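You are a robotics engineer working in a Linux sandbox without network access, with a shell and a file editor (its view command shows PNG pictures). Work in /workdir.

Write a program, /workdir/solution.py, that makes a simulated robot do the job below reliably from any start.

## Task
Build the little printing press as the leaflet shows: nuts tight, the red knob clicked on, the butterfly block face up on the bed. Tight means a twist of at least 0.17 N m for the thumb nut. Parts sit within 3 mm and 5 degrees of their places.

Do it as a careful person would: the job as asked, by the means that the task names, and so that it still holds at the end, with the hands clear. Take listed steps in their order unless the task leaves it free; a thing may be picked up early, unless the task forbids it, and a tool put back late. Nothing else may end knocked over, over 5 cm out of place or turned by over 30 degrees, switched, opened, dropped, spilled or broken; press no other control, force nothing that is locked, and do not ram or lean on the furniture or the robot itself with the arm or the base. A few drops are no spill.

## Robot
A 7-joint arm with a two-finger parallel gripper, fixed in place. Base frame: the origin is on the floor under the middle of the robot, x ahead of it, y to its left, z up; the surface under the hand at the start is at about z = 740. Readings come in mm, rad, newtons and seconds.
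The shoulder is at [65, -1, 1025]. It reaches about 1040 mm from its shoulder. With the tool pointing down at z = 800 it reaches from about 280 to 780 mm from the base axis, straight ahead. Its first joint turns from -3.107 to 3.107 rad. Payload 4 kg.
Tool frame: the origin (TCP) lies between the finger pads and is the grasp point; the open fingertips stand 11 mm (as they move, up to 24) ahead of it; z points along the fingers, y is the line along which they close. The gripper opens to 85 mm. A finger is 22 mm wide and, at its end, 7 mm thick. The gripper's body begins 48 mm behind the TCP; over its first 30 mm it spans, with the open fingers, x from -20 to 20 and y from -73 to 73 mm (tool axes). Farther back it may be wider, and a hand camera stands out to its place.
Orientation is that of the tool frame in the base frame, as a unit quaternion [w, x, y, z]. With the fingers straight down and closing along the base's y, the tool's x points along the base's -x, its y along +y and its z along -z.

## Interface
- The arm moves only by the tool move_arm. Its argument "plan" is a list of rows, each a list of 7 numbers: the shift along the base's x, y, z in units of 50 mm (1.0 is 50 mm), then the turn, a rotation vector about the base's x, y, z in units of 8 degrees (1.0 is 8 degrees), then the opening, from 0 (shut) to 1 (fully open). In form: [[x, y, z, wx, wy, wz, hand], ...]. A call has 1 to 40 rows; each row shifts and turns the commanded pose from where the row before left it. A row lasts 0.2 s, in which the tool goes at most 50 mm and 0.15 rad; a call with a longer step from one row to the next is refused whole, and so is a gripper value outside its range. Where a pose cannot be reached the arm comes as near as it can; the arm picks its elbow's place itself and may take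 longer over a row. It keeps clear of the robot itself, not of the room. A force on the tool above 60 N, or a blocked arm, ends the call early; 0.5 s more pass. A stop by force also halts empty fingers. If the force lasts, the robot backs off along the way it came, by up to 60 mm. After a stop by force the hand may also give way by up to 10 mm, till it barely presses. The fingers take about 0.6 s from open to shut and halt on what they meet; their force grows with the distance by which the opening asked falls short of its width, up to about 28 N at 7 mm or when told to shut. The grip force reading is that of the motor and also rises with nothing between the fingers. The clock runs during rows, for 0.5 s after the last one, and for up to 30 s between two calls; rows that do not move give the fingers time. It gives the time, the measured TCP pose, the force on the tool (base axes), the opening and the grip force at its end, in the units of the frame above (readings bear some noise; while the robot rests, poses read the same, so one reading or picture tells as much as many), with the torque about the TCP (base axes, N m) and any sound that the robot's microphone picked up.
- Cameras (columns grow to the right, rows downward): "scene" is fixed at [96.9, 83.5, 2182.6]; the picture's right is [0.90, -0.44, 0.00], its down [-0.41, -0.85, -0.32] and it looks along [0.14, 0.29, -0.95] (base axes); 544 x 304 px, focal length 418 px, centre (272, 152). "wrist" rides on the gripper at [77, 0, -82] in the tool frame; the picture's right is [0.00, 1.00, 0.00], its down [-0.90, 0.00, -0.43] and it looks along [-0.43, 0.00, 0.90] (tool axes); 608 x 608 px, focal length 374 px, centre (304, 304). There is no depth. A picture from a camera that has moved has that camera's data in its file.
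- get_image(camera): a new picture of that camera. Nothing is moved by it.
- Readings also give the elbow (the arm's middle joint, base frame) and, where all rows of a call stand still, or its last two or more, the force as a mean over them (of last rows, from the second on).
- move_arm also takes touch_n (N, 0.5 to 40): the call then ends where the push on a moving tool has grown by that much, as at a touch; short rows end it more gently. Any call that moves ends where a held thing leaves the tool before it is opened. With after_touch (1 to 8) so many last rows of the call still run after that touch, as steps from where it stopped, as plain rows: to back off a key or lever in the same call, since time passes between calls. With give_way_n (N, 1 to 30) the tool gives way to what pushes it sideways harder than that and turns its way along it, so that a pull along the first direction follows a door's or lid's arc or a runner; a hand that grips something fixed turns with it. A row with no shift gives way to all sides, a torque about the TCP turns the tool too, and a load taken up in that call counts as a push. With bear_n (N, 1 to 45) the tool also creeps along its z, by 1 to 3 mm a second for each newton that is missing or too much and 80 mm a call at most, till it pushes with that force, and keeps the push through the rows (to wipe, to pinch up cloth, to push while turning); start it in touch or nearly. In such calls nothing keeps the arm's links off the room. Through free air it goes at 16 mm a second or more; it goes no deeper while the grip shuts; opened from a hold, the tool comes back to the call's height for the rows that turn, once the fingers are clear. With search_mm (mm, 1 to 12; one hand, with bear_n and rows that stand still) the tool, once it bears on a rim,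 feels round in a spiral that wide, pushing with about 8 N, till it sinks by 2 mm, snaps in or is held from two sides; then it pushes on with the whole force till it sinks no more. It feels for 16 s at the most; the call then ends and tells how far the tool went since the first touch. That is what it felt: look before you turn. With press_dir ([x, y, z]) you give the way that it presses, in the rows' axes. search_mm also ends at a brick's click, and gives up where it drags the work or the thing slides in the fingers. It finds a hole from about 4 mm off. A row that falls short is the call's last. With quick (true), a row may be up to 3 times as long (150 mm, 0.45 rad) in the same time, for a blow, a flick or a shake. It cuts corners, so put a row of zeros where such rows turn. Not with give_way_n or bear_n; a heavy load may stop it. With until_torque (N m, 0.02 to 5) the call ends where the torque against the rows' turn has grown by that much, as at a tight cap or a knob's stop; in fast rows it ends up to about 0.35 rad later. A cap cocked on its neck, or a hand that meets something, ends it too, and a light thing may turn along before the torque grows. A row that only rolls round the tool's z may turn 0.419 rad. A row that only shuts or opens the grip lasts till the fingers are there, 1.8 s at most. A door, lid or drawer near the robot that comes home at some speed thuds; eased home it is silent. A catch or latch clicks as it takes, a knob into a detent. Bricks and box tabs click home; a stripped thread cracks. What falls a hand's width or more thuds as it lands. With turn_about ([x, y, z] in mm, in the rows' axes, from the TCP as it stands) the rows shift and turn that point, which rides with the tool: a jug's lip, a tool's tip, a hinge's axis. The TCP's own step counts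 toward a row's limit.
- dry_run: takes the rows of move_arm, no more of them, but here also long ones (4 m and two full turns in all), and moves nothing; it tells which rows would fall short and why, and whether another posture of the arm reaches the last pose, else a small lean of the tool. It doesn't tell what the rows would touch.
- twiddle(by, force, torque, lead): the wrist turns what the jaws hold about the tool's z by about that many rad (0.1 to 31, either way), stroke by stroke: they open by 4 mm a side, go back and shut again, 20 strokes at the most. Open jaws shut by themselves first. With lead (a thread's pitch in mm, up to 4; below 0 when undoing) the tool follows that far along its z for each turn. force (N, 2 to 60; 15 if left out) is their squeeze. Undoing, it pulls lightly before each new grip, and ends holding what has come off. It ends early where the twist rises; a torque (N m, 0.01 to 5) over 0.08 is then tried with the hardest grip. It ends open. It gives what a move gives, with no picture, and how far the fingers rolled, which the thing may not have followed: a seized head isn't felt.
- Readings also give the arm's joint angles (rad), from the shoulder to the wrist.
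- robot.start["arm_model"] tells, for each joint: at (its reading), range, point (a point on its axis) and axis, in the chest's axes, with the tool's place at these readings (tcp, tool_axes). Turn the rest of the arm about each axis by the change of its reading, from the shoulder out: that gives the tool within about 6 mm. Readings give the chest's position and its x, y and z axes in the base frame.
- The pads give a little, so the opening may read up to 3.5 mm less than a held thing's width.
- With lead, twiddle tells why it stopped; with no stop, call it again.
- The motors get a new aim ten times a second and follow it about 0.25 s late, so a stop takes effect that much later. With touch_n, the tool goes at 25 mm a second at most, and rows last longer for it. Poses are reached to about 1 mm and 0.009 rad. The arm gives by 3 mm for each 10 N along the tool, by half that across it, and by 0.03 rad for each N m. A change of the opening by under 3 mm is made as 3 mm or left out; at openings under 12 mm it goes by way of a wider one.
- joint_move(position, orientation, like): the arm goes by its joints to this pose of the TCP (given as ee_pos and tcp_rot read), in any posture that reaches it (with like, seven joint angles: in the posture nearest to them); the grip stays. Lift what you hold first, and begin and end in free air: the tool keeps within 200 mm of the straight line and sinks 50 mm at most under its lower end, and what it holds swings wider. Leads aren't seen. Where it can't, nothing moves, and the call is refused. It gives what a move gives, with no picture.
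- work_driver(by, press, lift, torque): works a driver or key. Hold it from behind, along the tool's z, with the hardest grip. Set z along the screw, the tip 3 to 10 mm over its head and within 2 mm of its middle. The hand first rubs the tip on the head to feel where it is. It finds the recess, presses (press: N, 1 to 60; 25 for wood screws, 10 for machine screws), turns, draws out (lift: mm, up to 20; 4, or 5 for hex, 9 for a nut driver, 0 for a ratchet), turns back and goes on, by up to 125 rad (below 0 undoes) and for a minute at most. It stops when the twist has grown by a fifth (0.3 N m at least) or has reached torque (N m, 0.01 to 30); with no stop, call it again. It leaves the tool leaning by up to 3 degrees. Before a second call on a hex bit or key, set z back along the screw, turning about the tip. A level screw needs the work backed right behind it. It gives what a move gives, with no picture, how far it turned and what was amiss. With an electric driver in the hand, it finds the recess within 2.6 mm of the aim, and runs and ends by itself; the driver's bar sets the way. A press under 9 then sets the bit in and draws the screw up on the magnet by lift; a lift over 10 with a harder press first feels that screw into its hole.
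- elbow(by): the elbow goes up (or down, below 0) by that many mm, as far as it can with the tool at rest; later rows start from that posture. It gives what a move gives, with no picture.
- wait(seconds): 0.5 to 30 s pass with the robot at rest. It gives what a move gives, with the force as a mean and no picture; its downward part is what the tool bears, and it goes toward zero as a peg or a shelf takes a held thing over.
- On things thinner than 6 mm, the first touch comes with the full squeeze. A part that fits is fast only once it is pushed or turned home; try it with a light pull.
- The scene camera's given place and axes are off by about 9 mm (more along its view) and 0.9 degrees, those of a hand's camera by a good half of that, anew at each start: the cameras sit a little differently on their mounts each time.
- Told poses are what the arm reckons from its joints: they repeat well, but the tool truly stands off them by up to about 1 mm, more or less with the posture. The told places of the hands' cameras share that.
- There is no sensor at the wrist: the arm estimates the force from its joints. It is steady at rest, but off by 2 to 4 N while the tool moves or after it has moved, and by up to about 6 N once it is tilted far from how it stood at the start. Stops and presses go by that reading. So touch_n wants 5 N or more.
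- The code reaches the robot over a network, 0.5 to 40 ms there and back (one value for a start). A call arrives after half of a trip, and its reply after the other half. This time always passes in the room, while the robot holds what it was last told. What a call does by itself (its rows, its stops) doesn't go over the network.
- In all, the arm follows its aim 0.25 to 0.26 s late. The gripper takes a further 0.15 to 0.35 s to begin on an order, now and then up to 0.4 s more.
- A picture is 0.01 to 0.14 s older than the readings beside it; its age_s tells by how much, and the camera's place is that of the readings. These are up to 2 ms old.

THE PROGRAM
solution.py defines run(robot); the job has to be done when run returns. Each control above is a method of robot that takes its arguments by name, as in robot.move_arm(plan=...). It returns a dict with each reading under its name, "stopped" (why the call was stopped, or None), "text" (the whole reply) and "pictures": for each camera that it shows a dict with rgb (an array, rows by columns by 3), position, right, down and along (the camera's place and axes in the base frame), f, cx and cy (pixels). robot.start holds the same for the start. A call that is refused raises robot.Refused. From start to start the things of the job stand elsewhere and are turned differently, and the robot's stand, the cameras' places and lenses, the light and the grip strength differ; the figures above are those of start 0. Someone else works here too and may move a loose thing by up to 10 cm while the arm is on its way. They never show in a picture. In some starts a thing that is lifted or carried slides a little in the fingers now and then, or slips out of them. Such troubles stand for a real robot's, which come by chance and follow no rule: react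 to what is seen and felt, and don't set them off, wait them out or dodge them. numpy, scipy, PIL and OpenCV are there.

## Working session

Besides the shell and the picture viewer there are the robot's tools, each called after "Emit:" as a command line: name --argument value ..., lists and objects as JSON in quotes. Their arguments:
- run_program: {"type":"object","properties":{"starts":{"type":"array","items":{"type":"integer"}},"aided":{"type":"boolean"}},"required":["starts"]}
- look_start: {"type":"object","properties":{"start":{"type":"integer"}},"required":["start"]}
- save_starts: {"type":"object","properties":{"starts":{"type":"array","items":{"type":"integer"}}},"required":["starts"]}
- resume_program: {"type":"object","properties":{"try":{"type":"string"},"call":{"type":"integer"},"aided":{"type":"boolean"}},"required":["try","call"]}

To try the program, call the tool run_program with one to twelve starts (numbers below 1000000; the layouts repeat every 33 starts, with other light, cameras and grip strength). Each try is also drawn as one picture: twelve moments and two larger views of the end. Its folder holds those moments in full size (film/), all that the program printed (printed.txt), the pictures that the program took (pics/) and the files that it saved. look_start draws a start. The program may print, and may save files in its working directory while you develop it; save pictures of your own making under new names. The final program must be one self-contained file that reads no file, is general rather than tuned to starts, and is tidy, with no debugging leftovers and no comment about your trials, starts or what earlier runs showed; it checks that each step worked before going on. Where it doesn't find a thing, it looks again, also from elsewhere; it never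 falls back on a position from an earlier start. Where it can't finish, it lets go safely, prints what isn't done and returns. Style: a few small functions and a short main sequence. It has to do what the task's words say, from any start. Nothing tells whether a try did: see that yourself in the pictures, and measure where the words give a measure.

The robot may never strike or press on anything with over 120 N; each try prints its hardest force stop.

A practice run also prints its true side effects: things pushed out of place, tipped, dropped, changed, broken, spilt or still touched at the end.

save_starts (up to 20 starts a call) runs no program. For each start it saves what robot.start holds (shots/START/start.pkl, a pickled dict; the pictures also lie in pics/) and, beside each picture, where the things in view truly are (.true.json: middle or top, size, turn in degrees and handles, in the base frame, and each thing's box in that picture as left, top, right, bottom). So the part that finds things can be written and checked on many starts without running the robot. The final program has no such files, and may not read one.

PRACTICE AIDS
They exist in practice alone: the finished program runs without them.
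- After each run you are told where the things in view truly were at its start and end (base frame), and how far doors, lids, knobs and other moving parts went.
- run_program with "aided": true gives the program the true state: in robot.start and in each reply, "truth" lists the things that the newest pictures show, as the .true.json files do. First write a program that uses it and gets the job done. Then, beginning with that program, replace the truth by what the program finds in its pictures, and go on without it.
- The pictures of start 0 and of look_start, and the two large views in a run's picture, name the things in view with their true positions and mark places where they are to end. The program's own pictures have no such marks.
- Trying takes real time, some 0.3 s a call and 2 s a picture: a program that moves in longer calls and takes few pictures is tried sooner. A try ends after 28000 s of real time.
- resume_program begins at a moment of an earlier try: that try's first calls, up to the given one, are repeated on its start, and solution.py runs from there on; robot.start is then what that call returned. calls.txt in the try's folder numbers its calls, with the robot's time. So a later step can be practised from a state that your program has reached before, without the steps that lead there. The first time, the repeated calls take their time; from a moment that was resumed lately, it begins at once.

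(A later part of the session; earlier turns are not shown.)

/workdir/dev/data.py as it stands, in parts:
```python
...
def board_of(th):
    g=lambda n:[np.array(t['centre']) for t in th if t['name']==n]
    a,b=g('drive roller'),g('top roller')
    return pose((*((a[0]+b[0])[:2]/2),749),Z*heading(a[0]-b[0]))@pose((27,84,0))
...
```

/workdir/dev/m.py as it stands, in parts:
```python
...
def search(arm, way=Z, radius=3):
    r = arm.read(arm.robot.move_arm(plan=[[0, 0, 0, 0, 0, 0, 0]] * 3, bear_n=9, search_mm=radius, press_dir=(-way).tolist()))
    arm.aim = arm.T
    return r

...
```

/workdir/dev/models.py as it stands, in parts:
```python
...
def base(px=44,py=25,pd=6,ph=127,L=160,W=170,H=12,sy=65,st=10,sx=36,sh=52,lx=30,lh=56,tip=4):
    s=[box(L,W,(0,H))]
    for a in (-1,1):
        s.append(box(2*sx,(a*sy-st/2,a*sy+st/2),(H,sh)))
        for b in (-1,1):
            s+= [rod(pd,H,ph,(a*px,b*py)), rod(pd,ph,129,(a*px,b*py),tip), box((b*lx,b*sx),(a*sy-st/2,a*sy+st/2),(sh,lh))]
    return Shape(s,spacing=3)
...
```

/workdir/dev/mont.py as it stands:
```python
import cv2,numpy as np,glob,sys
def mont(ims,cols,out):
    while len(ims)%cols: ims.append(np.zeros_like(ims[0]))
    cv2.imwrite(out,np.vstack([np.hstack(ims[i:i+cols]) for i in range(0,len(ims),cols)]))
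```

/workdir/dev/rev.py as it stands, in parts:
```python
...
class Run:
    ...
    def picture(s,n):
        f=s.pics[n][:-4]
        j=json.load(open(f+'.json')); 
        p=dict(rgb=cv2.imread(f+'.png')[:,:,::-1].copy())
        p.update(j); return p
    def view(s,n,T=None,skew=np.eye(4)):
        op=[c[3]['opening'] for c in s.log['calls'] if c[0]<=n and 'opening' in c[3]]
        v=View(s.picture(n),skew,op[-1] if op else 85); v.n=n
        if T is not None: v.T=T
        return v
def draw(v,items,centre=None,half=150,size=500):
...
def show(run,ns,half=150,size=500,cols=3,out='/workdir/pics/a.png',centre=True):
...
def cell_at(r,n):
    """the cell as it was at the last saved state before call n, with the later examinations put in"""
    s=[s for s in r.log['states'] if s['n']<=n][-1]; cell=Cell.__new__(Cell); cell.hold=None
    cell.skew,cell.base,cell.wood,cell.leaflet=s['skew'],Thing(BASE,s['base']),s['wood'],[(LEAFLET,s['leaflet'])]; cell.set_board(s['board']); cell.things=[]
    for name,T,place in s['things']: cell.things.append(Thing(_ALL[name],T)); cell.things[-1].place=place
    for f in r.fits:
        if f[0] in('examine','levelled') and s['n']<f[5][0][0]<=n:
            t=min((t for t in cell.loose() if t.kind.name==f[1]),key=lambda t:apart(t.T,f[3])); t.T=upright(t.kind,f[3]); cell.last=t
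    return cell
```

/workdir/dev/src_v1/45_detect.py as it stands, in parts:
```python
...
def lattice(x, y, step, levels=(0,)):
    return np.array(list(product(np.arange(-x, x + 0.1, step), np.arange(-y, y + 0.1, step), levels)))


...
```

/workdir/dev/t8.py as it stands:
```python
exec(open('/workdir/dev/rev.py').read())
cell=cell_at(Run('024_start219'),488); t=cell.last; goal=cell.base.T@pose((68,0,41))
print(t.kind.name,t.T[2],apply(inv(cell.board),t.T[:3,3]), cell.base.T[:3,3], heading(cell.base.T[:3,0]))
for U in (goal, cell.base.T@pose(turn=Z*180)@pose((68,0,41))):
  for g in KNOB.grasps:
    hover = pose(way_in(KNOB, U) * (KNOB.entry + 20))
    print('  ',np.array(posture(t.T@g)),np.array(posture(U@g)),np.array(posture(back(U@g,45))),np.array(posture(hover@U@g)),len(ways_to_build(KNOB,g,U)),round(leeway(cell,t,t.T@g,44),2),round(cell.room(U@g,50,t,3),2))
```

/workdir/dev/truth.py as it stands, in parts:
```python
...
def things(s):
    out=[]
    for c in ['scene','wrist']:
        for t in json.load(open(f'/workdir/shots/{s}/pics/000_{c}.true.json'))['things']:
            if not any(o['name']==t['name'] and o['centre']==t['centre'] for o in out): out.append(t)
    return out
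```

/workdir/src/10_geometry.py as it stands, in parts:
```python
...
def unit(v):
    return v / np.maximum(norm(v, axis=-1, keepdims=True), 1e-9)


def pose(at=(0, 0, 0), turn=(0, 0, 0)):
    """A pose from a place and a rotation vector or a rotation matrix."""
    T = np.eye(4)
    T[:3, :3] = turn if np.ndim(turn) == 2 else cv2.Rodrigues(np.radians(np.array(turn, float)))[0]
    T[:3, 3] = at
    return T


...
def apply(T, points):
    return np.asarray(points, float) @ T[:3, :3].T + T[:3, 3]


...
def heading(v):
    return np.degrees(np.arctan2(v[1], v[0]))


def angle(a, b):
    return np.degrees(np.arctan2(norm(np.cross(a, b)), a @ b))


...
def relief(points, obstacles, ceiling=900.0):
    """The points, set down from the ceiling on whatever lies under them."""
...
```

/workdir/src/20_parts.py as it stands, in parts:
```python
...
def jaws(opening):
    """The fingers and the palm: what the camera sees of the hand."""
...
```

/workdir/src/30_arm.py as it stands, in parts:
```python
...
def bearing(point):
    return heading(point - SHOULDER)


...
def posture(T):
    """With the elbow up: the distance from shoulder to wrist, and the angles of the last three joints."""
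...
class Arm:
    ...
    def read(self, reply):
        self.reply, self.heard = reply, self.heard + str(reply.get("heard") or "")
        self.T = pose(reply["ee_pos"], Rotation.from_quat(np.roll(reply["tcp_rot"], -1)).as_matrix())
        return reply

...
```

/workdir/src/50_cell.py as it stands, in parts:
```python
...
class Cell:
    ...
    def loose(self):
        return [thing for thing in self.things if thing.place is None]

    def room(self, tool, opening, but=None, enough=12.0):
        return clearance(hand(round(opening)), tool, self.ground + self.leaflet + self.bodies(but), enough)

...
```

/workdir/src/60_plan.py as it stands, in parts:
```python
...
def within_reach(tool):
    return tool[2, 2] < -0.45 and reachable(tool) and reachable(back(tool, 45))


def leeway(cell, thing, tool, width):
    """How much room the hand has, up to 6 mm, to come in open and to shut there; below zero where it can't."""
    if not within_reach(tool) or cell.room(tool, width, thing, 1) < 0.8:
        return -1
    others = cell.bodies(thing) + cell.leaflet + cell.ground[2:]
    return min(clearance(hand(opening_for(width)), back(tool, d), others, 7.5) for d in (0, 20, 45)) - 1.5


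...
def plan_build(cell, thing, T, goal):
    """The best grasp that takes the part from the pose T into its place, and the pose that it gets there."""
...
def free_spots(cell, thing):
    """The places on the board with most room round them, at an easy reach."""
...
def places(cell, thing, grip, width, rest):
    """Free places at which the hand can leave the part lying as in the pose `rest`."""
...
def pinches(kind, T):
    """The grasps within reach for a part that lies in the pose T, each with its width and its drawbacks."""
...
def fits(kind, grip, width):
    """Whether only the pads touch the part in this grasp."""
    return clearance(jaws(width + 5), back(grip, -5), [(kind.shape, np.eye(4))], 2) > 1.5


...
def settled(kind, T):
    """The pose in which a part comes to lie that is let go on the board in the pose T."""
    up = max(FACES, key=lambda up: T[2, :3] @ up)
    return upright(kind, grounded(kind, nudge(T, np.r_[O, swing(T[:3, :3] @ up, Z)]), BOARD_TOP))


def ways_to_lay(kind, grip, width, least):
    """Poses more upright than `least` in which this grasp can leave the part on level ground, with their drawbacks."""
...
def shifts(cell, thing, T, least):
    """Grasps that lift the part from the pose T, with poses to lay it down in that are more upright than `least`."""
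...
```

```bash
cd /workdir && export OMP_NUM_THREADS=1 && python - <<'E'
exec(open('/workdir/dev/rev.py').read())
r=Run('024_start219')
print([(s['step'],s['n']) for s in r.log['states']])
E
sed -i 's/488); t=/487+0); t=/' dev/t8.py; python - <<'E'
import re
s=open('/workdir/dev/rev.py').read()
s=s.replace("s=[s for s in r.log['states'] if s['n']<=n][-1]","s=[s for s in r.log['states'] if s['n']<n][-1]")
open('/workdir/dev/rev.py','w').write(s)
E
sed -i 's/487+0/488/' dev/t8.py; python dev/t8.py
```

```text
[(0, 35), (1, 56), (2, 76), (3, 97), (4, 118), (5, 139), (6, 164), (7, 189), (8, 213), (8, 230), (9, 299), (10, 328), (10, 345), (11, 394), (12, 423), (13, 476), (13, 488), (13, 521), (13, 554), (13, 587), (13, 620)]
knob [ -0.    0.    1.  780.5] [345.73 -83.95  31.47] [482.21 361.83 749.01] -130.69416912536093
   [665.29  16.07  84.89 143.92] [359.2  106.06   6.02 118.66] [350.59  55.6    7.4   68.6 ] [326.8  130.95   8.45 145.11] 0 4.94 3
   [665.29  16.07  84.89 -36.08] [359.2  106.06   6.02 -61.34] [ 350.59   55.6     7.4  -111.4 ] [326.8  130.95   8.45 -34.89] 0 4.94 3
   [627.62  11.01  71.02 141.11] [413.93  10.22  17.68  21.32] [413.6    7.89  23.81  19.14] [381.42  13.88  14.15  26.1 ] 0 6.0 3
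   [627.62  11.01  71.02 -38.89] [ 413.93   10.22   17.68 -158.68] [ 413.6     7.89   23.81 -160.86] [ 381.42   13.88   14.15 -153.9 ] 0 6.0 3
   [701.87  21.02 100.14 143.8 ] [308.16 157.77  24.65 172.8 ] [290.08 150.77  20.58 166.74] [275.83 158.9   29.37 176.24] 0 -1 3
   [701.87  21.02 100.14 -36.2 ] [308.16 157.77  24.65  -7.2 ] [290.08 150.77  20.58 -13.26] [275.83 158.9   29.37  -3.76] 0 -1 3
   [665.29  16.07  84.89 143.92] [ 762.55    3.07  119.39 -172.71] [ 785.61    3.09  122.25 -172.71] [ 796.25    2.93  119.21 -173.04] 0 4.94 3
   [665.29  16.07  84.89 -36.08] [762.55   3.07 119.39   7.29] [785.61   3.09 122.25   7.29] [796.25   2.93 119.21   6.96] 0 4.94 3
   [627.62  11.01  71.02 141.11] [ 711.61    1.76   94.5  -173.25] [ 729.19    1.8   106.23 -172.99] [ 745.17    1.8   111.06 -173.04] 0 6.0 3
   [627.62  11.01  71.02 -38.89] [711.61   1.76  94.5    6.75] [729.19   1.8  106.23   7.01] [745.17   1.8  111.06   6.96] 0 6.0 3
   [701.87  21.02 100.14 143.8 ] [ 809.71    4.28  127.05 -172.51] [ 837.6     4.29  129.51 -172.51] [ 843.51    4.1   126.98 -172.82] 0 -1 3
   [701.87  21.02 100.14 -36.2 ] [809.71   4.28 127.05   7.49] [837.6    4.29 129.51   7.49] [843.51   4.1  126.98   7.18] 0 -1 3
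```

```bash
cd /workdir && export OMP_NUM_THREADS=1 && cat dev/t_plan.py dev/truth.py dev/data.py; cat > dev/t8.py <<'E'
exec(open('/workdir/dev/rev.py').read())
r=Run('024_start216');cell=cell_at(r,522); t=cell.last; goal=cell.base.T@pose((44.5,25,125.5))
print(t.kind.name,t.T,apply(inv(cell.board),t.T[:3,3]), cell.base.T[:3,3], heading(cell.base.T[:3,0]), heading(cell.board[:3,0]))
print(apply(inv(cell.base.T),t.T[:3,3]))
for x in cell.loose(): print(x.kind.name,apply(inv(cell.board),x.T[:3,3]))
kind=t.kind;T=t.T
ps=list(pinches(kind,T)); print(len(ps))
ground=relief(T[:3, 3] + lattice(15, 15, 15), cell.ground[:2])[:, 2].min()
options = [(cost + more, grip, width, rest) for grip, width, cost in ps
               if apply(T @ grip, jaws(width).corners)[:, 2].min() > ground + 1
               for rest, more in ways_to_lay(kind, grip, width, -2)]
print(len(options),ground)
for c,grip,width,rest in sorted(options,key=lambda o:o[0])[::len(options)//40]:
    print(round(c,1),width,round(angle((T@grip)[:3,2],-Z)),fits(kind,grip,width),round(leeway(cell,t,T@grip,width),1),round(cell.room(T@grip,width,t,3),1))
show(r,[r.ns[i] for i in range(len(r.ns)) if 516<r.ns[i]<=522],half=304,size=608,cols=2,centre=False)
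E
python dev/t8.py
```

```text
exec(open('/workdir/dev/data.py').read())
import time
def note(*a): pass
def fake(r):
    T,E,V=calibrated(r); B,L,F=pickle.load(open(r.dir+'/found.pkl','rb'))
    cell=Cell.__new__(Cell); cell.base=Thing(BASE,T); cell.set_board(B); cell.leaflet=[(LEAFLET,L)]; cell.held=None; cell.V=V
    cell.things=[Thing(_ALL[n],U) for n,U in F]
    for t in cell.things:
        k,U=t.kind,t.T; up=max(k.rests[:4],key=lambda u:U[2,:3]@u)
        if abs(up).max()>.99 and angle(U[:3,:3]@up,Z)<7:
            U=nudge(U,np.r_[O,swing(U[:3,:3]@up,Z)]); rise=np.array([740,749])-apply(U,k.shape.corners)[:,2].min()
            if k is KNOB: U[2,3]=781
            elif abs(rise).min()<3.5: U=pose(Z*min(rise,key=abs))@U
            if k is NUT and up[2]>0: U=U@pose(turn=Z*heading((inv(U)@B)[:3,0]))
        t.T=U
    return cell
if __name__=='__main__':
  for name in SURVEYS[int(sys.argv[1])::2]:
    cell=fake(Run(name)); out=[]; t0=time.time()
    cell.wood=board_colour(cell.board,cell.V[:8]); b0=cell.base.T; cell.base.T=front(cell,cell.V); out.append('flip' if b0[:3,0]@cell.base.T[:3,0]<0 else '')
    for kind,at in STEPS:
        goal=cell.base.T@pose(at)
        th=min((t for t in cell.loose() if t.kind is kind),key=lambda t:norm(t.T[:3,3]-goal[:3,3]))
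        for i in range(4):
            p=plan_build(cell,th,th.T,goal)
            if p: break
            t1=time.time(); q=plan_shift(cell,th,th.T,goal)
            out.append(f"{kind.name[:7]} tilt{angle(th.T[:3,2],Z):.0f} r{norm((th.T[:3,3]-SHOULDER)[:2]):.0f} ")
            if not q: out[-1]+=f'NONE {apply(inv(cell.board),th.T[:3,3]).round()}'; break
            g=q[0]; out[-1]+=f"w{q[1]} lean{angle((th.T@g)[:3,2],-Z):.0f}/{angle((q[2]@g)[:3,2],-Z):.0f} ->{angle(q[2][:3,2],Z):.0f} d{fingertip(q[1])-inv(g)[2,3]:.0f} a{inv(g)[0,3]:.0f} ({time.time()-t1:.0f}s)"
            th.T=upright(kind,q[2]); th.T[2,3]+=749-apply(th.T,kind.shape.corners)[:,2].min()
            if kind is NUT and th.T[2,2]>.9: th.T=pose(th.T[:3,3])
        th.place=pose(at); th.T=goal
    print(name,round(time.time()-t0),' | '.join(out),flush=True)
import json,numpy as np
def things(s):
    out=[]
    for c in ['scene','wrist']:
        for t in json.load(open(f'/workdir/shots/{s}/pics/000_{c}.true.json'))['things']:
            if not any(o['name']==t['name'] and o['centre']==t['centre'] for o in out): out.append(t)
    return out
exec(open('/workdir/dev/rev.py').read())
from truth import things
def all_truth(r):
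    out=[]
    for n,ts in r.log['truth']:
        for t in ts or []:
            if not any(o['name']==t['name'] and norm(np.subtract(o['centre'],t['centre']))<4 for o in out): out.append(t)
    return out
def board_of(th):
    g=lambda n:[np.array(t['centre']) for t in th if t['name']==n]
    a,b=g('drive roller'),g('top roller')
    return pose((*((a[0]+b[0])[:2]/2),749),Z*heading(a[0]-b[0]))@pose((27,84,0))
SURVEYS=sorted(d.split('/')[-1] for d in glob.glob('/workdir/runs/01[78]_*') if '112' not in d)
def calibrated(r):
    import os
    f=r.dir+'/cal.pkl'
    if not os.path.exists(f):
        t=next(t for t in all_truth(r) if t['name']=='press base')
        V=[r.view(n) for n in r.ns[:15]]
        T,q=fit(BASE.shape,pose((*t['centre'][:2],749),Z*t['yaw']),V,(20,20,.1,.1,.1,10),CLOSE_IN,mount=True)
        pickle.dump((T,inv(V[0].told)@V[0].T),open(f,'wb'))
    T,E=pickle.load(open(f,'rb'))
    return T,E,[r.view(n,skew=E) for n in r.ns[:15]]
thumb nut [[  0.    -0.76  -0.64 333.99]
 [  0.     0.64  -0.76 202.95]
 [  1.    -0.     0.   751.5 ]
 [  0.     0.     0.     1.  ]] [ 133.69 -180.81    2.51] [389.38 445.98 749.01] -45.045195841527615 -44.97699680789548
[ 132.85 -210.91    2.5 ]
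knob [345.69 -83.42  31.06]
butterfly block [138.17 -32.3    5.48]
thumb nut [ 133.69 -180.81    2.51]
2910
1457 739.8377149770258
-93.8 23 0 True 6.0 3
-89.7 23 16 True 6.0 2.8
-88.4 23 18 True 6.0 3
-86.9 23 15 True 6.0 3
-86.2 23 18 True -1 0.3
-85.3 23 15 True 6.0 3
0.8 23 0 True 6.0 3
3.8 13 5 True -1 0.8
4.8 13 5 True -1 0.6
5.5 13 10 True -1 0.6
5.8 13 0 True 6.0 1.4
6.4 13 0 True 6.0 1.2
7.0 13 0 True 6.0 1.5
7.3 13 10 True -1 0.5
7.8 13 20 True -1 0.6
8.1 13 25 True -1 -0.5
8.6 13 25 True 6.0 1.1
8.8 13 20 True 6.0 1.2
9.3 13 15 True 6.0 1.9
9.5 23 45 True -1 -6.4
10.0 23 50 True -1 -17.1
10.3 13 15 True 6.0 1.8
10.6 23 20 True 6.0 3
11.0 13 40 True -1 0.5
11.3 13 15 True 6.0 1.9
11.6 13 35 True -1 -0.4
11.9 13 30 True 6.0 1.6
12.3 13 35 True 6.0 0.9
12.6 13 20 True 6.0 1.2
13.0 13 30 True 6.0 0.9
13.4 13 25 True 6.0 2.2
13.8 13 55 True -1 -15.7
14.1 13 30 True 6.0 2.2
14.5 13 35 True -1 -0.6
15.0 13 50 True -1 -1.0
15.4 13 60 True -1 -26.7
15.9 13 35 True -1 0.3
16.4 13 45 True 6.0 1.1
16.9 13 35 True -1 0.3
18.1 13 60 True -1 -22.1
113.6 23 30 True -1 -3.2
```

View /workdir/pics/a.png

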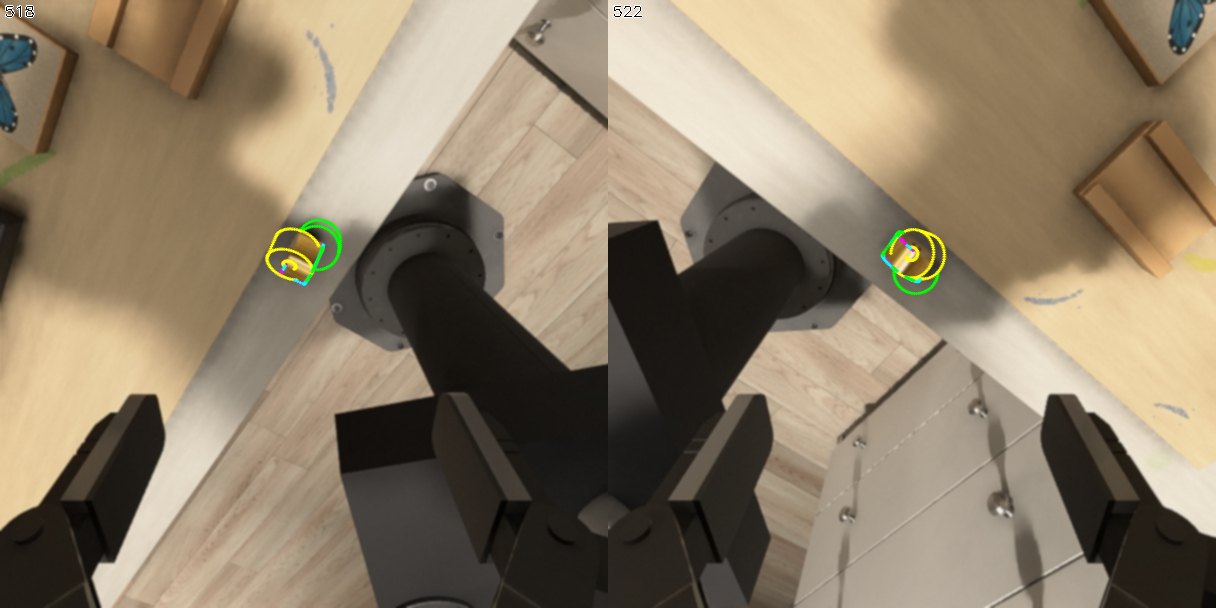

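```bash
cd /workdir && export OMP_NUM_THREADS=1 && cat > dev/t8.py <<'E'
exec(open('/workdir/dev/rev.py').read())
r=Run('024_start216');cell=cell_at(r,522); t=cell.last; goal=cell.base.T@pose((44.5,-25,125.5))
kind=t.kind;T=t.T
print(list(free_spots(cell,t)))
for grip, width, rest in islice(shifts(cell, t, T, -2), 12):
    pl=list(islice(places(cell, t, grip, width, rest), 16))
    print(width,round(angle((T@grip)[:3,2],-Z)),round(angle((rest@grip)[:3,2],-Z)),round(angle(rest[:3,2],Z)),len(pl),[bool(plan_build(cell,t,settled(kind,p),goal)) for p in pl[:4]])
    for at in islice(free_spots(cell,t),2):
      for yaw in (0,90,180,-90):
        U = pose(at, Z * (bearing(at) + yaw - heading((rest @ grip)[:3, 0]))) @ rest
        print('     ',np.array(posture(U@grip)),within_reach(U@grip),round(leeway(cell,t,U@grip,width),1),round(cell.room(U@grip,width,t,3),1))
E
python dev/t8.py | head -60
```

```text
[array([229.3 , 492.46, 748.97]), array([533.45, 266.31, 749.03]), array([572.35, 234.51, 749.04]), array([225.74, 545.5 , 748.97]), array([536.96, 326.42, 749.03])]
23 0 60 30 0 []
      [804.57   0.   142.99  -0.  ] False -1 -19.8
      [598.33  50.47  82.16  33.76] True -1 -19.8
      [262.03 180.    85.35  -0.  ] False -1 -19.8
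      [598.33  50.47  82.16 -33.76] True -1 -32.7
      [826.85   0.   143.19  -0.  ] False -1 -19.8
      [617.96  50.83  83.98  37.02] True -1 -37.8
      [282.95 180.    79.72  -0.  ] False -1 -19.8
      [617.96  50.83  83.98 -37.02] True -1 -19.8
23 0 60 30 0 []
      [807.06   0.   143.07  -0.  ] False -1 -19.1
      [599.42  50.28  82.44  33.88] True -1 -19.0
      [259.34 180.    85.94  -0.  ] False -1 -19.1
      [599.42  50.28  82.44 -33.88] True -1 -33.3
      [829.34   0.   143.26  -0.  ] False -1 -19.1
      [619.01  50.66  84.27  37.14] True -1 -38.4
      [280.26 180.    80.24  -0.  ] False -1 -19.0
      [619.01  50.66  84.27 -37.14] True -1 -19.1
23 0 60 30 0 []
      [802.86   0.   143.11  -0.  ] False -1 -18.0
      [597.33  50.57  82.1   33.81] True -1 -19.3
      [262.74 180.    84.72  -0.  ] False -1 -18.0
      [597.33  50.57  82.1  -33.81] True -1 -30.6
      [825.15   0.   143.3   -0.  ] False -1 -18.0
      [617.    50.92  83.91  37.07] True -1 -38.0
      [283.73 180.    79.12  -0.  ] False -1 -18.0
      [617.    50.92  83.91 -37.07] True -1 -18.0
23 0 60 30 0 []
      [808.64   0.   143.03  -0.  ] False -1 -19.8
      [600.24  50.18  82.55  33.89] True -1 -19.8
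      [258.24 180.    86.44  -0.  ] False -1 -19.8
      [600.24  50.18  82.55 -33.89] True -1 -34.5
      [830.92   0.   143.22  -0.  ] False -1 -19.8
      [619.81  50.57  84.39  37.15] True -1 -38.5
      [279.11 180.    80.7   -0.  ] False -1 -19.8
      [619.81  50.57  84.39 -37.15] True -1 -19.8
23 0 60 30 0 []
      [805.26   0.   143.24  -0.  ] False -1 -16.5
      [598.3   50.37  82.41  33.97] True -1 -17.5
      [259.77 180.    85.2   -0.  ] False -1 -16.5
      [598.3   50.37  82.41 -33.97] True -1 -30.6
      [827.55   0.   143.43  -0.  ] False -1 -16.5
      [617.93  50.74  84.23  37.22] True -1 -38.0
      [280.78 180.    79.55  -0.  ] False -1 -16.5
      [617.93  50.74  84.23 -37.22] True -1 -16.5
23 0 60 30 0 []
      [810.36   0.   143.04  -0.  ] False -1 -19.8
      [601.06  50.06  82.72  33.94] True -1 -19.8
      [256.64 180.    86.91  -0.  ] False -1 -19.8
      [601.06  50.06  82.72 -33.94] True -1 -35.3
      [832.64   0.   143.23  -0.  ] False -1 -19.9
      [620.6   50.46  84.56  37.21] True -1 -38.3
      [277.49 180.    81.13  -0.  ] False -1 -19.8
      [620.6   50.46  84.56 -37.21] True -1 -19.8
23 0 60 30 0 []
      [806.06   0.   143.    -0.  ] False -1 -19.8
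      [599.03  50.36  82.3   33.81] True -1 -19.8
      [260.64 180.    85.75  -0.  ] False -1 -19.8
      [599.03  50.36  82.3  -33.81] True -1 -33.4
```

```bash
cd /workdir && export OMP_NUM_THREADS=1 && grep -n -E "thumb nut|twiddle|shift" runs/024_start227/notes.txt | cut -c1-170 | tail -42; python - <<'E'
exec(open('/workdir/dev/rev.py').read())
r=Run('024_start227')
last=None
for n,ts in r.log['truth']:
    s=[{k:v for k,v in t.items() if k not in('name','box','size')} for t in ts or [] if t['name']=='thumb nut']
    if n>330 and n%1==0 and s and str(s)!=last: 
        last=str(s)
print(s)
print([t for t in r.log['truth'][-1][1] if t['name']=='thumb nut'])
E
```

```text
56:236 t447 shift bearing block 22 90 15 15
60:260 t484 shift bearing block 22 12 0 52
65:292 t537 shift bearing block 22 12 0 55
83:364 t642 shift bridge bar 14 6 32 25
94:414 t728 examine thumb nut thumb nut 0.78 109 [-0.2 -0.3  0.9] 1
98:427 t747 insert thumb nut 0 [ 0.3 -0.4  5.6 -0.2  0.1  0.1] [-0.5, -0.2, 1.0] 
99:429 t817 twiddle 16.232 False [320.9, 366.5, 898.5] 
100:431 t890 twiddle 16.406 False [320.2, 366.1, 896.4] 
101:433 t923 twiddle 5.411 True [321.1, 365.6, 895.2] 
103:436 t926 SEATED thumb nut [ 0.1  0.   0.  -0.3 -0.3 -0.1] 0.82 0.1
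104:443 t937 examine thumb nut thumb nut 0.81 129 [-0.2  0.   1.2] 1
108:456 t957 insert thumb nut 0 [0.8 0.4 9.7 0.1 0.1 0.3] [0.3, 0.4, 0.6] 
109:458 t966 insert thumb nut 1 [-0.5 -0.7  5.4 -0.1  0.4  0.3] [-0.5, 1.2, 1.1] 
110:460 t1034 twiddle 16.057 False [331.6, 467.5, 898.1] 
111:462 t1102 twiddle 16.406 False [331.9, 467.6, 895.6] 
112:464 t1136 twiddle 5.411 True [331.5, 467.1, 895.1] 
114:467 t1139 SEATED thumb nut [0.2 0.1 0.4 0.1 0.2 0.1] 0.88 0.5
115:474 t1151 examine thumb nut thumb nut 0.72 74 [ 0.2 -0.1  0.8] 90
116:474 t1151 shift thumb nut 23 30 5 55
119:498 t1197 examine thumb nut thumb nut 0.78 110 [ 0.3 -3.8  1.2] 0
123:511 t1216 insert thumb nut 0 [ 0.5 -0.1 -0.1 -0.1  0.  -0.1] [-0.9, 1.0, 2.0] 
124:513 t1286 twiddle 16.232 False [279.1, 394.4, 895.3] 
125:515 t1357 twiddle 16.406 False [280.1, 393.6, 895.7] 
126:517 t1428 twiddle 16.406 False [280.0, 394.5, 897.4] 
127:519 t1499 twiddle 16.406 False [278.5, 394.2, 900.1] 
128:521 t1569 twiddle 16.406 False [279.0, 394.1, 903.3] 
129:523 t1573 twiddle 0.0 False [279.0, 394.5, 904.6] 
130:525 t1576 twiddle 0.0 False [278.9, 394.6, 904.7] 
132:528 t1580 SEATED thumb nut [-0.3  0.3  0.2  0.3 -0.2  0.1] 0.82 0.5
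133:535 t1594 examine thumb nut thumb nut 0.79 110 [-0.3 -0.1  0.2] 1
137:548 t1614 insert thumb nut 0 [ 0.9  0.   5.4 -0.  -0.3  0.2] [0.3, 0.5, 1.3] 
138:550 t1682 twiddle 16.057 False [372.0, 437.7, 898.7] 
139:552 t1751 twiddle 16.406 False [372.3, 437.8, 897.7] 
140:554 t1784 twiddle 5.411 True [371.5, 437.9, 897.5] 
142:557 t1787 SEATED thumb nut [ 0.1  0.2 -0.  -0.1 -0.3 -0. ] 0.84 0.3
169:618 t1880 END thumb nut [-0.2 -0.   0.2  0.2  0.7  0.1] 0.82
171:618 t1880 END thumb nut [0.1 0.1 0.2 0.1 0.8 0.1] 0.83
172:618 t1880 END thumb nut [-0.2  0.1  0.1  0.3  0.7 -0. ] 0.8
173:618 t1880 END thumb nut [-0.4  0.2  0.2 -0.2  0.4 -0.1] 0.8
[{'centre': [331.0, 467.0, 874.0], 'yaw': -152.0, 'tilt': 0, 'foot_top_z': [867.0, 880.0]}, {'centre': [279.0, 394.0, 874.0], 'yaw': 168.0, 'tilt': 180, 'foot_top_z': [868.0, 881.0]}, {'centre': [321.0, 366.0, 874.0], 'yaw': -56.0, 'tilt': 0, 'foot_top_z': [867.0, 880.0]}, {'centre': [372.0, 438.0, 874.0], 'yaw': 59.0, 'tilt': 0, 'foot_top_z': [867.0, 880.0]}]
[{'name': 'thumb nut', 'centre': [331.0, 467.0, 874.0], 'size': [23.0, 23.0, 13.0], 'yaw': -152.0, 'tilt': 0, 'foot_top_z': [867.0, 880.0]}, {'name': 'thumb nut', 'centre': [279.0, 394.0, 874.0], 'size': [23.0, 23.0, 13.0], 'yaw': 168.0, 'tilt': 180, 'foot_top_z': [868.0, 881.0]}, {'name': 'thumb nut', 'centre': [321.0, 366.0, 874.0], 'size': [23.0, 23.0, 13.0], 'yaw': -56.0, 'tilt': 0, 'foot_top_z': [867.0, 880.0]}, {'name': 'thumb nut', 'centre': [372.0, 438.0, 874.0], 'size': [23.0, 23.0, 13.0], 'yaw': 59.0, 'tilt': 0, 'foot_top_z': [867.0, 880.0]}]
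```

```bash
cd /workdir && export OMP_NUM_THREADS=1 && cat > dev/t9.py <<'E'
exec(open('/workdir/dev/rev.py').read())
r=Run('024_start227'); ims=[]
for n in (410,414,470,474,494,498,501,531,535,538):
    n=max(m for m in r.ns if m<=n)
    fs=[f for f in r.fits if any(m==n for m,_ in f[5]) and f[1]=='thumb nut']
    f=max(fs,key=lambda f:f[4]); v=r.view(n,[T for m,T in f[5] if m==n][0]); v.image=r.picture(n)['rgb']
    ims.append(draw(v,[],f[3][:3,3],42,336))
mont(ims,4,'/workdir/pics/a.png')
E
python dev/t9.py
```

```text
(no output)
```

View /workdir/pics/a.png

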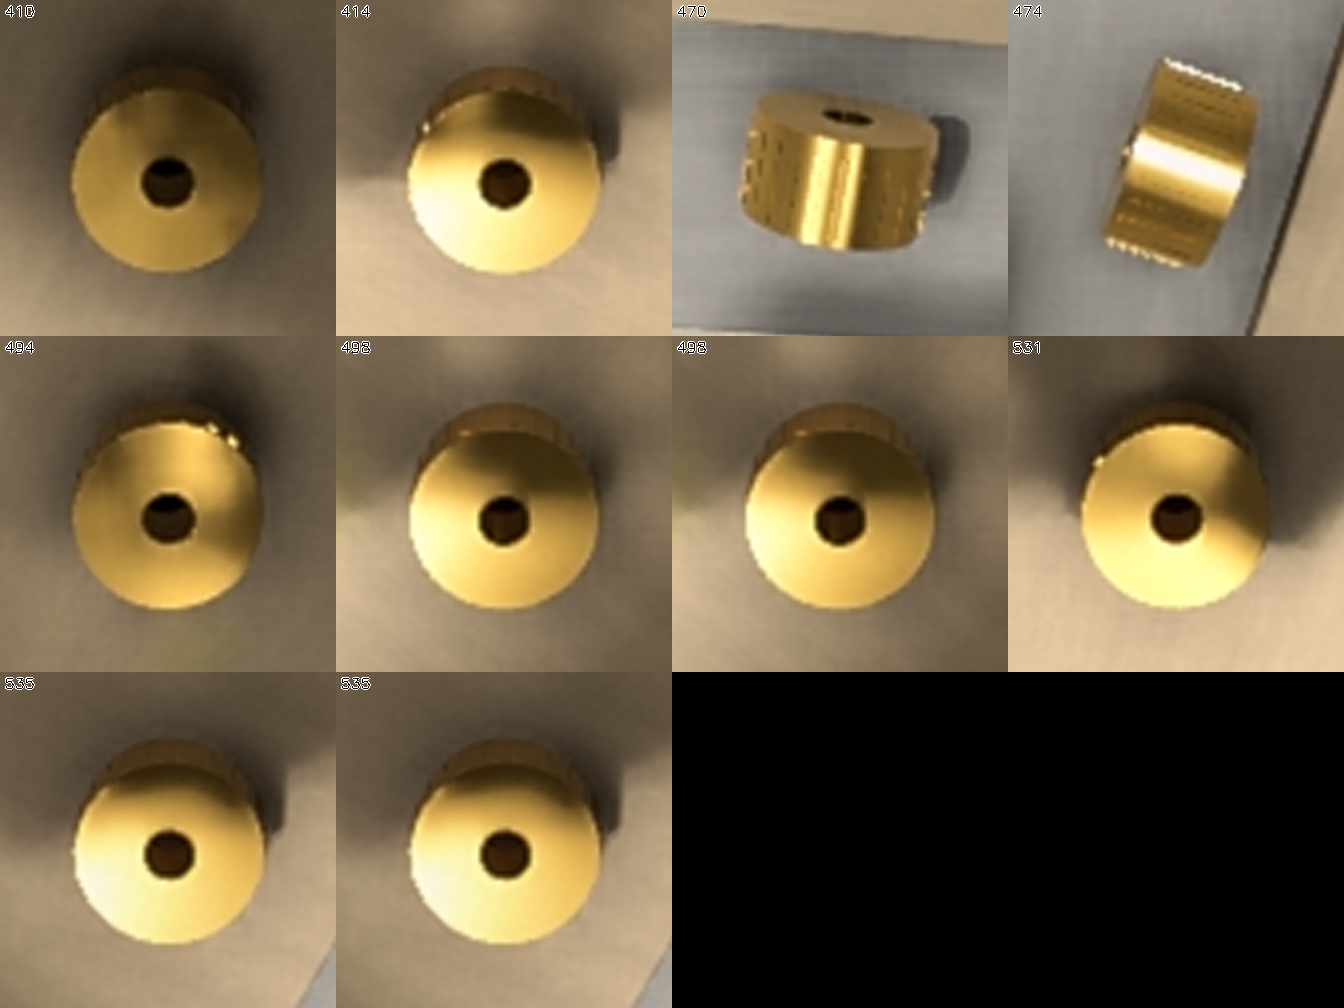

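```bash
cd /workdir && export OMP_NUM_THREADS=1 && python - <<'E'
import pickle,glob,numpy as np,re
for d in sorted(glob.glob('runs/02*')):
    try: L=pickle.load(open(d+'/log.pkl','rb'))
    except Exception: continue
    last={}
    for n,ts in L['truth']:
        for t in ts or []:
            if t['name']=='thumb nut' and 872<t['centre'][2]<882: last[(round(t['centre'][0]/20),round(t['centre'][1]/20))]=t['tilt']
    notes=L.get('notes',[])
    ins=[re.search(r'\[(.*?)\]',x).group(1).split()[2] for x in notes if 'insert thumb nut' in x]
    if last: print(d[5:],list(last.values()),ins,sum('shift thumb' in x for x in notes))
E
grep -n -E "thumb nut|twiddle|held" runs/024_start225/notes.txt | cut -c1-150 | sed -n 10,40p
```

```text
022_start101 [0] ['5.2'] 0
022_start103 [0, 0] ['8.72', '4.52'] 0
022_start119 [0] ['5.41'] 0
023_start170 [0, 0, 0, 0] ['5.5', '5.5', '4.8', '5.4'] 0
023_start171 [0, 0, 0, 0] ['5.5', '5.5', '5.5', '5.5'] 1
023_start172 [0, 0, 0, 0] ['5.5', '5.4', '5.5', '5.8'] 1
023_start178 [0, 0, 0, 0, 0] ['5.5', '5.7', '5.6', '5.4'] 1
024_start206 [0, 0, 0, 0] ['5.6', '5.6', '5.6', '5.5'] 0
024_start210 [0, 0, 0, 0] ['9.6', '4.6', '5.3', '5.6', '5.2'] 0
024_start213 [0, 0, 0, 0, 0] ['5.4', '5.4', '5.4', '5.1'] 2
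024_start216 [0, 0, 0] ['5.1', '5.6', '5.4'] 1
024_start219 [0, 0, 0, 0] ['5.5', '5.6', '5.6', '5.9'] 2
024_start221 [0, 0, 0, 0] ['9.1', '4.9', '5.6', '5.3', '4.3'] 1
024_start223 [0, 0, 0, 0, 0] ['5.6', '5.5', '5.5', '5.5'] 0
024_start225 [0, 0, 0, 0] ['5.2', '4.7', '5.4', '5.6'] 0
024_start227 [0, 0, 180, 0] ['5.6', '9.7', '5.4', '-0.1', '5.4'] 1
66:267 t506 held SLID 0.35 [-0.2  0.  -0. ] 0.74 [ -1.8   1.5 -12.1]
69:290 t538 held  0.73 [0.3 0.  0. ] 0.74 [0.2 0.1 0.4]
77:314 t579 held  0.67 [-0.2 -0.  -0. ] 0.76 [-0.8  0.4 -1.5]
80:337 t610 held  0.72 [0.5 0.  0. ] 0.73 [ 0.   0.8 -0.5]
85:349 t628 examine thumb nut thumb nut 0.67 69 [-0.2 -0.3  1.5] 2
87:360 t644 held  0.72 [-0.1  0.   0. ] 0.73 [-0.5  0.5 -0.1]
89:362 t646 insert thumb nut 0 [-0.4 -0.   5.2  0.  -0.   0.1] [-1.9, 0.5, 1.1] 
90:364 t714 twiddle 16.057 False [493.8, 253.8, 899.6] 
91:366 t783 twiddle 16.406 False [493.7, 253.6, 897.4] 
92:368 t860 twiddle 13.282 False [493.7, 253.1, 897.8] 
93:370 t917 twiddle 7.016 True [493.3, 253.5, 897.2] 
95:373 t920 SEATED thumb nut [-0.  -0.  -0.1 -0.3 -0.1 -0.1] 0.43 0.1
96:380 t934 examine thumb nut thumb nut 0.64 66 [-1.3 -0.7  1.3] 5
98:391 t950 held SLID 0.64 [1. 0. 0.] 0.74 [-1.3  3.4  0.1]
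100:393 t953 insert thumb nut 0 [-0.3  0.2  4.7  0.2  0.1 -0. ] [0.2, 0.1, -0.1] 
101:395 t1022 twiddle 16.057 False [590.9, 223.7, 902.4] 
102:397 t1090 twiddle 16.232 False [592.2, 223.9, 901.3] 
103:399 t1164 twiddle 13.09 False [591.4, 224.0, 900.5] 
104:401 t1228 twiddle 6.213 False [591.9, 224.1, 904.4] 
105:403 t1231 twiddle 0.0 False [591.8, 223.2, 904.4] 
106:405 t1234 twiddle 0.0 False [591.7, 223.2, 904.4] 
107:407 t1238 twiddle 0.0 False [591.7, 223.3, 904.3] 
109:410 t1241 SEATED thumb nut [-0.   0.5  0.4 -1.2  0.1  0. ] 0.66 0.8
110:417 t1252 examine thumb nut thumb nut 0.72 94 [0.5 0.3 0.3] 2
112:428 t1268 held  0.65 [-0.1  0.   0. ] 0.66 [-0.8  0.9 -0. ]
114:430 t1271 insert thumb nut 0 [ 0.1 -0.4  5.4 -0.1  0.1 -0. ] [-0.8, -1.4, 0.0] 
115:432 t1339 twiddle 16.057 False [529.3, 288.4, 899.6] 
116:434 t1408 twiddle 16.232 False [528.1, 288.6, 897.4] 
117:436 t1467 twiddle 7.453 True [528.5, 288.8, 896.6] 
119:439 t1470 SEATED thumb nut [ 0.   0.3  0.5 -0.7  0.1 -0. ] 0.72 0.6
120:446 t1482 examine thumb nut thumb nut 0.73 88 [0.2 0.2 0.6] 1
```

```bash
cd /workdir && export OMP_NUM_THREADS=1
cat > dev/t10.py <<'E'
exec(open('/workdir/dev/data.py').read())
for s in range(33):
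    th=things(s)
    try: B=board_of(th)
    except Exception: B=None
    for t in th:
        if t.get('tilt',0)>4 and 'leaf' not in t['name'] and 'roller' not in t['name'] and 'knob' not in t['name']:
            print(s,t['name'],t['tilt'],'yaw',round((t['yaw']-(heading(B[:3,0]) if B is not None else 0)+180)%360-180),apply(inv(B),t['centre']).round() if B is not None else t['centre'],t['size'])
for d in sorted(glob.glob('runs/02[34]*')):
    try: L=pickle.load(open(d+'/log.pkl','rb'))
    except Exception: continue
    last={}
    for n,ts in L['truth'][-4:]:
        for t in ts or []:
            if t.get('tilt',0)>20 and t['name'] not in('drive roller','top roller','drive knob') and t['centre'][2]>800: last[t['name']]=t['tilt']
    print(d[5:],int(d[-3:])%33,last)
E
python dev/t10.py
```

```text
0 bridge bar 11 yaw -11 [-284.  179.    3.] [14.0, 72.0, 10.0]
3 bridge bar 17 yaw -42 [-393.  144.    4.] [14.0, 72.0, 10.0]
5 bearing block 90 yaw 9 [-152.  195.    2.] [21.0, 22.0, 22.0]
6 thumb nut 90 yaw -91 [-406.  -25.    2.] [23.0, 23.0, 13.0]
7 thumb nut 35 yaw -52 [-308.  173.    3.] [23.0, 23.0, 13.0]
8 bridge bar 90 yaw -107 [-239.  184.   -2.] [14.0, 72.0, 10.0]
9 bridge bar 20 yaw -150 [-395.   79.    4.] [14.0, 72.0, 10.0]
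10 thumb nut 90 yaw 92 [-406.   47.    2.] [23.0, 23.0, 13.0]
11 bridge bar 90 yaw -91 [-407.  113.   -2.] [14.0, 72.0, 10.0]
12 bearing block 65 yaw 97 [-415.   75.    1.] [21.0, 22.0, 22.0]
13 bridge bar 90 yaw -148 [-400.  175.   -2.] [14.0, 72.0, 10.0]
13 thumb nut 35 yaw 118 [-242. -172.    3.] [23.0, 23.0, 13.0]
17 thumb nut 29 yaw 149 [-250. -174.    2.] [23.0, 23.0, 13.0]
18 side frame 81 yaw 102 [ 25. 212.  11.] [24.0, 72.0, 93.0]
18 bridge bar 11 yaw -130 [-405.   75.    2.] [14.0, 72.0, 10.0]
18 thumb nut 90 yaw 5 [ 133. -181.    2.] [23.0, 23.0, 13.0]
20 bearing block 90 yaw -78 [ 165. -192.    1.] [21.0, 22.0, 22.0]
22 bridge bar 90 yaw -95 [ 316. -185.   -2.] [14.0, 72.0, 10.0]
27 bridge bar 90 yaw -171 [-412.  142.   -2.] [14.0, 72.0, 10.0]
27 bridge bar 25 yaw -71 [ 330. -171.    3.] [14.0, 72.0, 10.0]
28 bridge bar 16 yaw -113 [-334.  178.    1.] [14.0, 72.0, 10.0]
29 bearing block 90 yaw 112 [-13. 194.   1.] [21.0, 22.0, 22.0]
29 bridge bar 23 yaw -165 [-398.   72.    2.] [14.0, 72.0, 10.0]
29 thumb nut 90 yaw 175 [-276. -180.    2.] [23.0, 23.0, 13.0]
30 thumb nut 35 yaw -150 [-397.   75.    3.] [23.0, 23.0, 13.0]
30 thumb nut 90 yaw 173 [ 371. -180.    2.] [23.0, 23.0, 13.0]
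31 thumb nut 35 yaw -34 [-398.   28.    3.] [23.0, 23.0, 13.0]
32 thumb nut 29 yaw 130 [-400.   26.    2.] [23.0, 23.0, 13.0]
32 thumb nut 38 yaw -19 [ -37. -171.    3.] [23.0, 23.0, 13.0]
32 thumb nut 33 yaw -171 [ 141. -173.    3.] [23.0, 23.0, 13.0]
023_start170 5 {}
023_start171 6 {}
023_start172 7 {}
023_start178 13 {'bridge bar': 180}
024_start198 0 {}
024_start206 8 {'bridge bar': 180}
024_start210 12 {}
024_start213 15 {}
024_start216 18 {}
024_start219 21 {}
024_start221 23 {}
024_start223 25 {}
024_start225 27 {}
024_start227 29 {'thumb nut': 180}
```

```bash
cd /workdir && export OMP_NUM_THREADS=1 && grep -E "bridge bar" runs/023_start178/notes.txt runs/024_start206/notes.txt | cut -c6-150; cat > dev/t9.py <<'E'
exec(open('/workdir/dev/rev.py').read())
ims=[]
for name in ('023_start178','024_start206'):
  r=Run(name)
  ns=[int(x.split()[0]) for x in r.log['notes'] if 'examine bridge bar' in x]
  for n in ns:
    for n in [m for m in r.ns if m<=n][-1:]:
      fs=[f for f in r.fits if any(m==n for m,_ in f[5]) and f[1]=='bridge bar']
      f=max(fs,key=lambda f:f[4]); v=r.view(n,[T for m,T in f[5] if m==n][0]); v.image=r.picture(n)['rgb']
      ims.append(draw(v,[],f[3][:3,3],75,400))
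mont(ims,4,'/workdir/pics/a.png')
E
python dev/t9.py
```

```text
023_start178/notes.txt:315 t611 examine bridge bar bridge bar 0.81 216 [0.2 0.7 0. ] 88
023_start178/notes.txt:315 t611 shift bridge bar 72 90 10 10
023_start178/notes.txt:339 t655 examine bridge bar bridge bar 0.81 239 [-0.2 -0.2  0.3] 90
023_start178/notes.txt:339 t655 shift bridge bar 72 30 0 60
023_start178/notes.txt:364 t707 examine bridge bar bridge bar 0.89 327 [0.4 0.  0.3] 0
023_start178/notes.txt:377 t728 insert bridge bar 0 [ 0.1 -0.7 -0.4 -0.1 -0.   0.1] [2.7, -0.3, -0.7] 
023_start178/notes.txt:380 t731 SEATED bridge bar [ 0.2 -0.5  0.4  1.3 -0.1  0.1] 0.87 1.4
023_start178/notes.txt:387 t744 examine bridge bar bridge bar 0.86 284 [-1.2 -0.5 -1.2] 12
023_start178/notes.txt:387 t744 shift bridge bar 72 0 5 7
023_start178/notes.txt:411 t788 examine bridge bar bridge bar 0.88 326 [ 0.   0.1 -0.8] 1
023_start178/notes.txt:424 t812 insert bridge bar 0 [-0.2  0.6 -0.2  0.   0.   0.2] [2.7, -2.8, 3.3] 
023_start178/notes.txt:427 t816 SEATED bridge bar [-0.6  0.4  0.5  1.1  0.2  0.3] 0.85 1.5
023_start178/notes.txt:628 t1817 END bridge bar [-0.   0.1 -1.4  0.1 -0.3  0.3] 0.79
023_start178/notes.txt:628 t1817 END bridge bar [ 0.1  0.2 -1.1 -0.7 -0.4  0.4] 0.71
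024_start206/notes.txt:207 t415 examine bridge bar bridge bar 0.84 259 [-0.  -0.1 -0.8] 89
024_start206/notes.txt:207 t415 shift bridge bar 72 30 25 35
024_start206/notes.txt:224 t444 TROUBLE bridge bar a pose is out of reach
024_start206/notes.txt:252 t486 examine bridge bar bridge bar 0.9 327 [ 0.  -0.1  0.6] 1
024_start206/notes.txt:265 t505 insert bridge bar 0 [ 0.2  0.1 -0.3  0.1  0.1 -0. ] [2.4, 2.7, 1.1] 
024_start206/notes.txt:268 t508 SEATED bridge bar [ 0.4  0.7  0.1  0.9  0.3 -0.2] 0.83 1.2
024_start206/notes.txt:275 t523 examine bridge bar bridge bar 0.88 305 [-0.1 -0.1 -0.3] 1
024_start206/notes.txt:288 t548 insert bridge bar 0 [-0.1 -0.3 -0.5  0.  -0.2  0.1] [0.5, 1.7, 3.1] 
024_start206/notes.txt:291 t550 SEATED bridge bar [-0.3  0.2  0.4  1.4  0.1  0.1] 0.85 1.4
024_start206/notes.txt:533 t1626 END bridge bar [ 0.1  0.5 -0.7  0.4 -0.4 -0.3] 0.8
024_start206/notes.txt:533 t1626 END bridge bar [-0.5  0.6 -1.3 -2.  -0.9 -0.1] 0.77
```

View /workdir/pics/a.png

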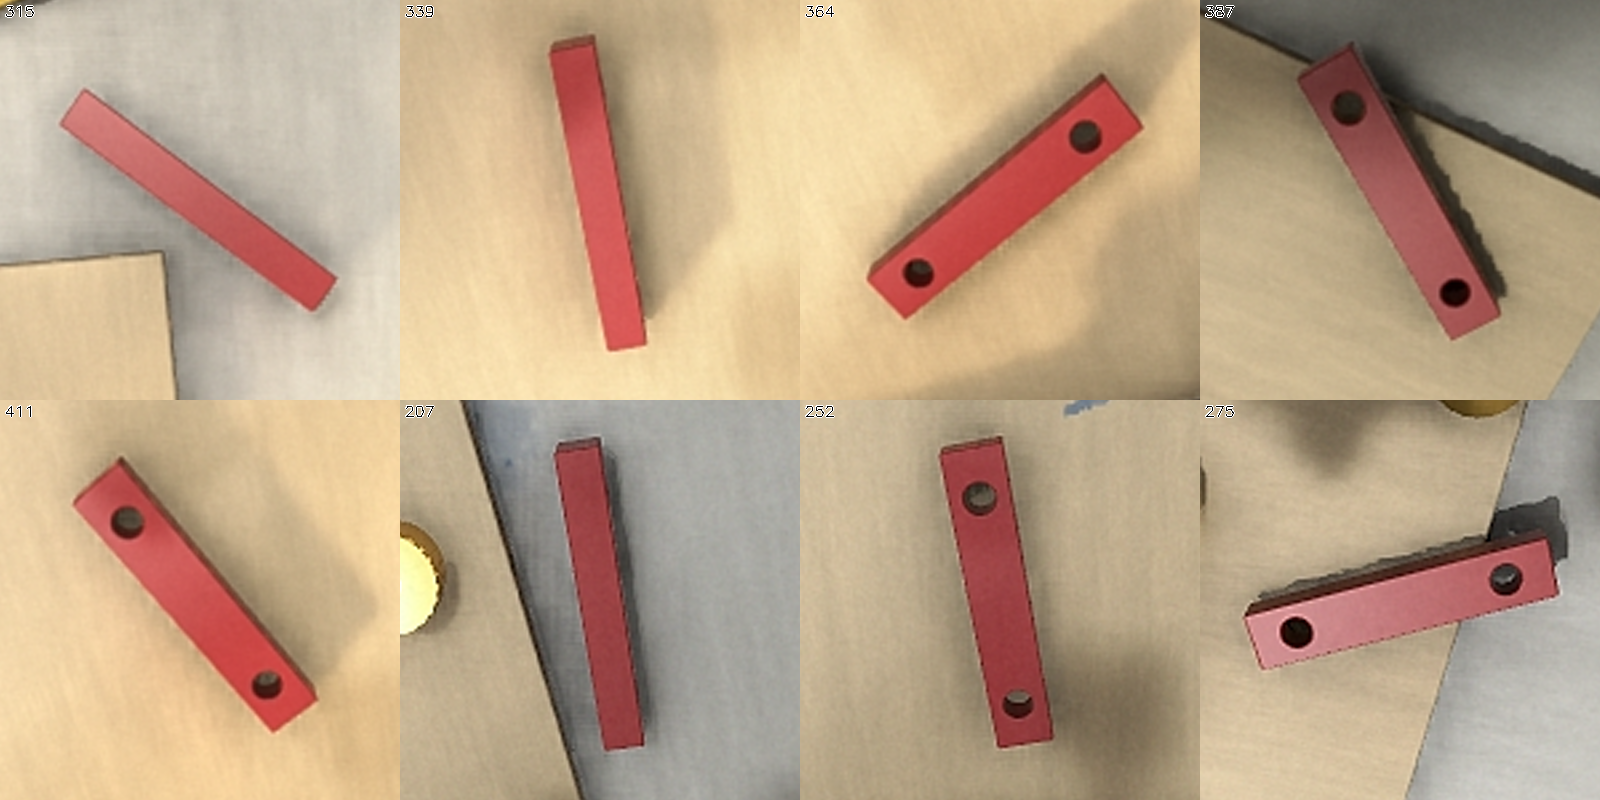

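```bash
cd /workdir && export OMP_NUM_THREADS=1 && cat > dev/t9.py <<'E'
exec(open('/workdir/dev/rev.py').read())
for name in ('023_start178','024_start206','024_start225','023_start171','024_start227'):
  r=Run(name)
  for x in r.log['notes']:
    if 'examine' in x and ('bar' in x or 'nut' in x) and int(x.split()[-1])>80:
      n=int(x.split()[0]); cell=cell_at(r,n)
      f=[f for f in r.fits if f[0]=='take' and f[5][0][0]>n][0]
      T=inv(cell.board)@f[3]; p=T[:3,3]; out=unit(p*(1,1,0)-np.clip(p,(-390,-165,0),(390,165,0)))
      print(name,x[:40],p,T[:3,2],round(T[:3,2]@out,2))
E
python dev/t9.py
```

```text
023_start178 315 t611 examine bridge bar bridge bar 0 [-401.14  174.43   -2.18] [-0.75  0.66 -0.  ] 1.0
023_start178 339 t655 examine bridge bar bridge bar 0 [-190.14    5.06    6.85] [-0.06 -1.    0.  ] 0.0
024_start206 207 t415 examine bridge bar bridge bar 0 [-239.82  183.     -2.17] [-0.1 -1.   0. ] -1.0
023_start171 433 t1186 examine thumb nut thumb nut 0. [-407.19  -25.39    2.5 ] [-1.    0.01 -0.  ] 1.0
024_start227 474 t1151 examine thumb nut thumb nut 0. [-275.27 -181.55    2.51] [ 0.08  1.   -0.  ] -1.0
```

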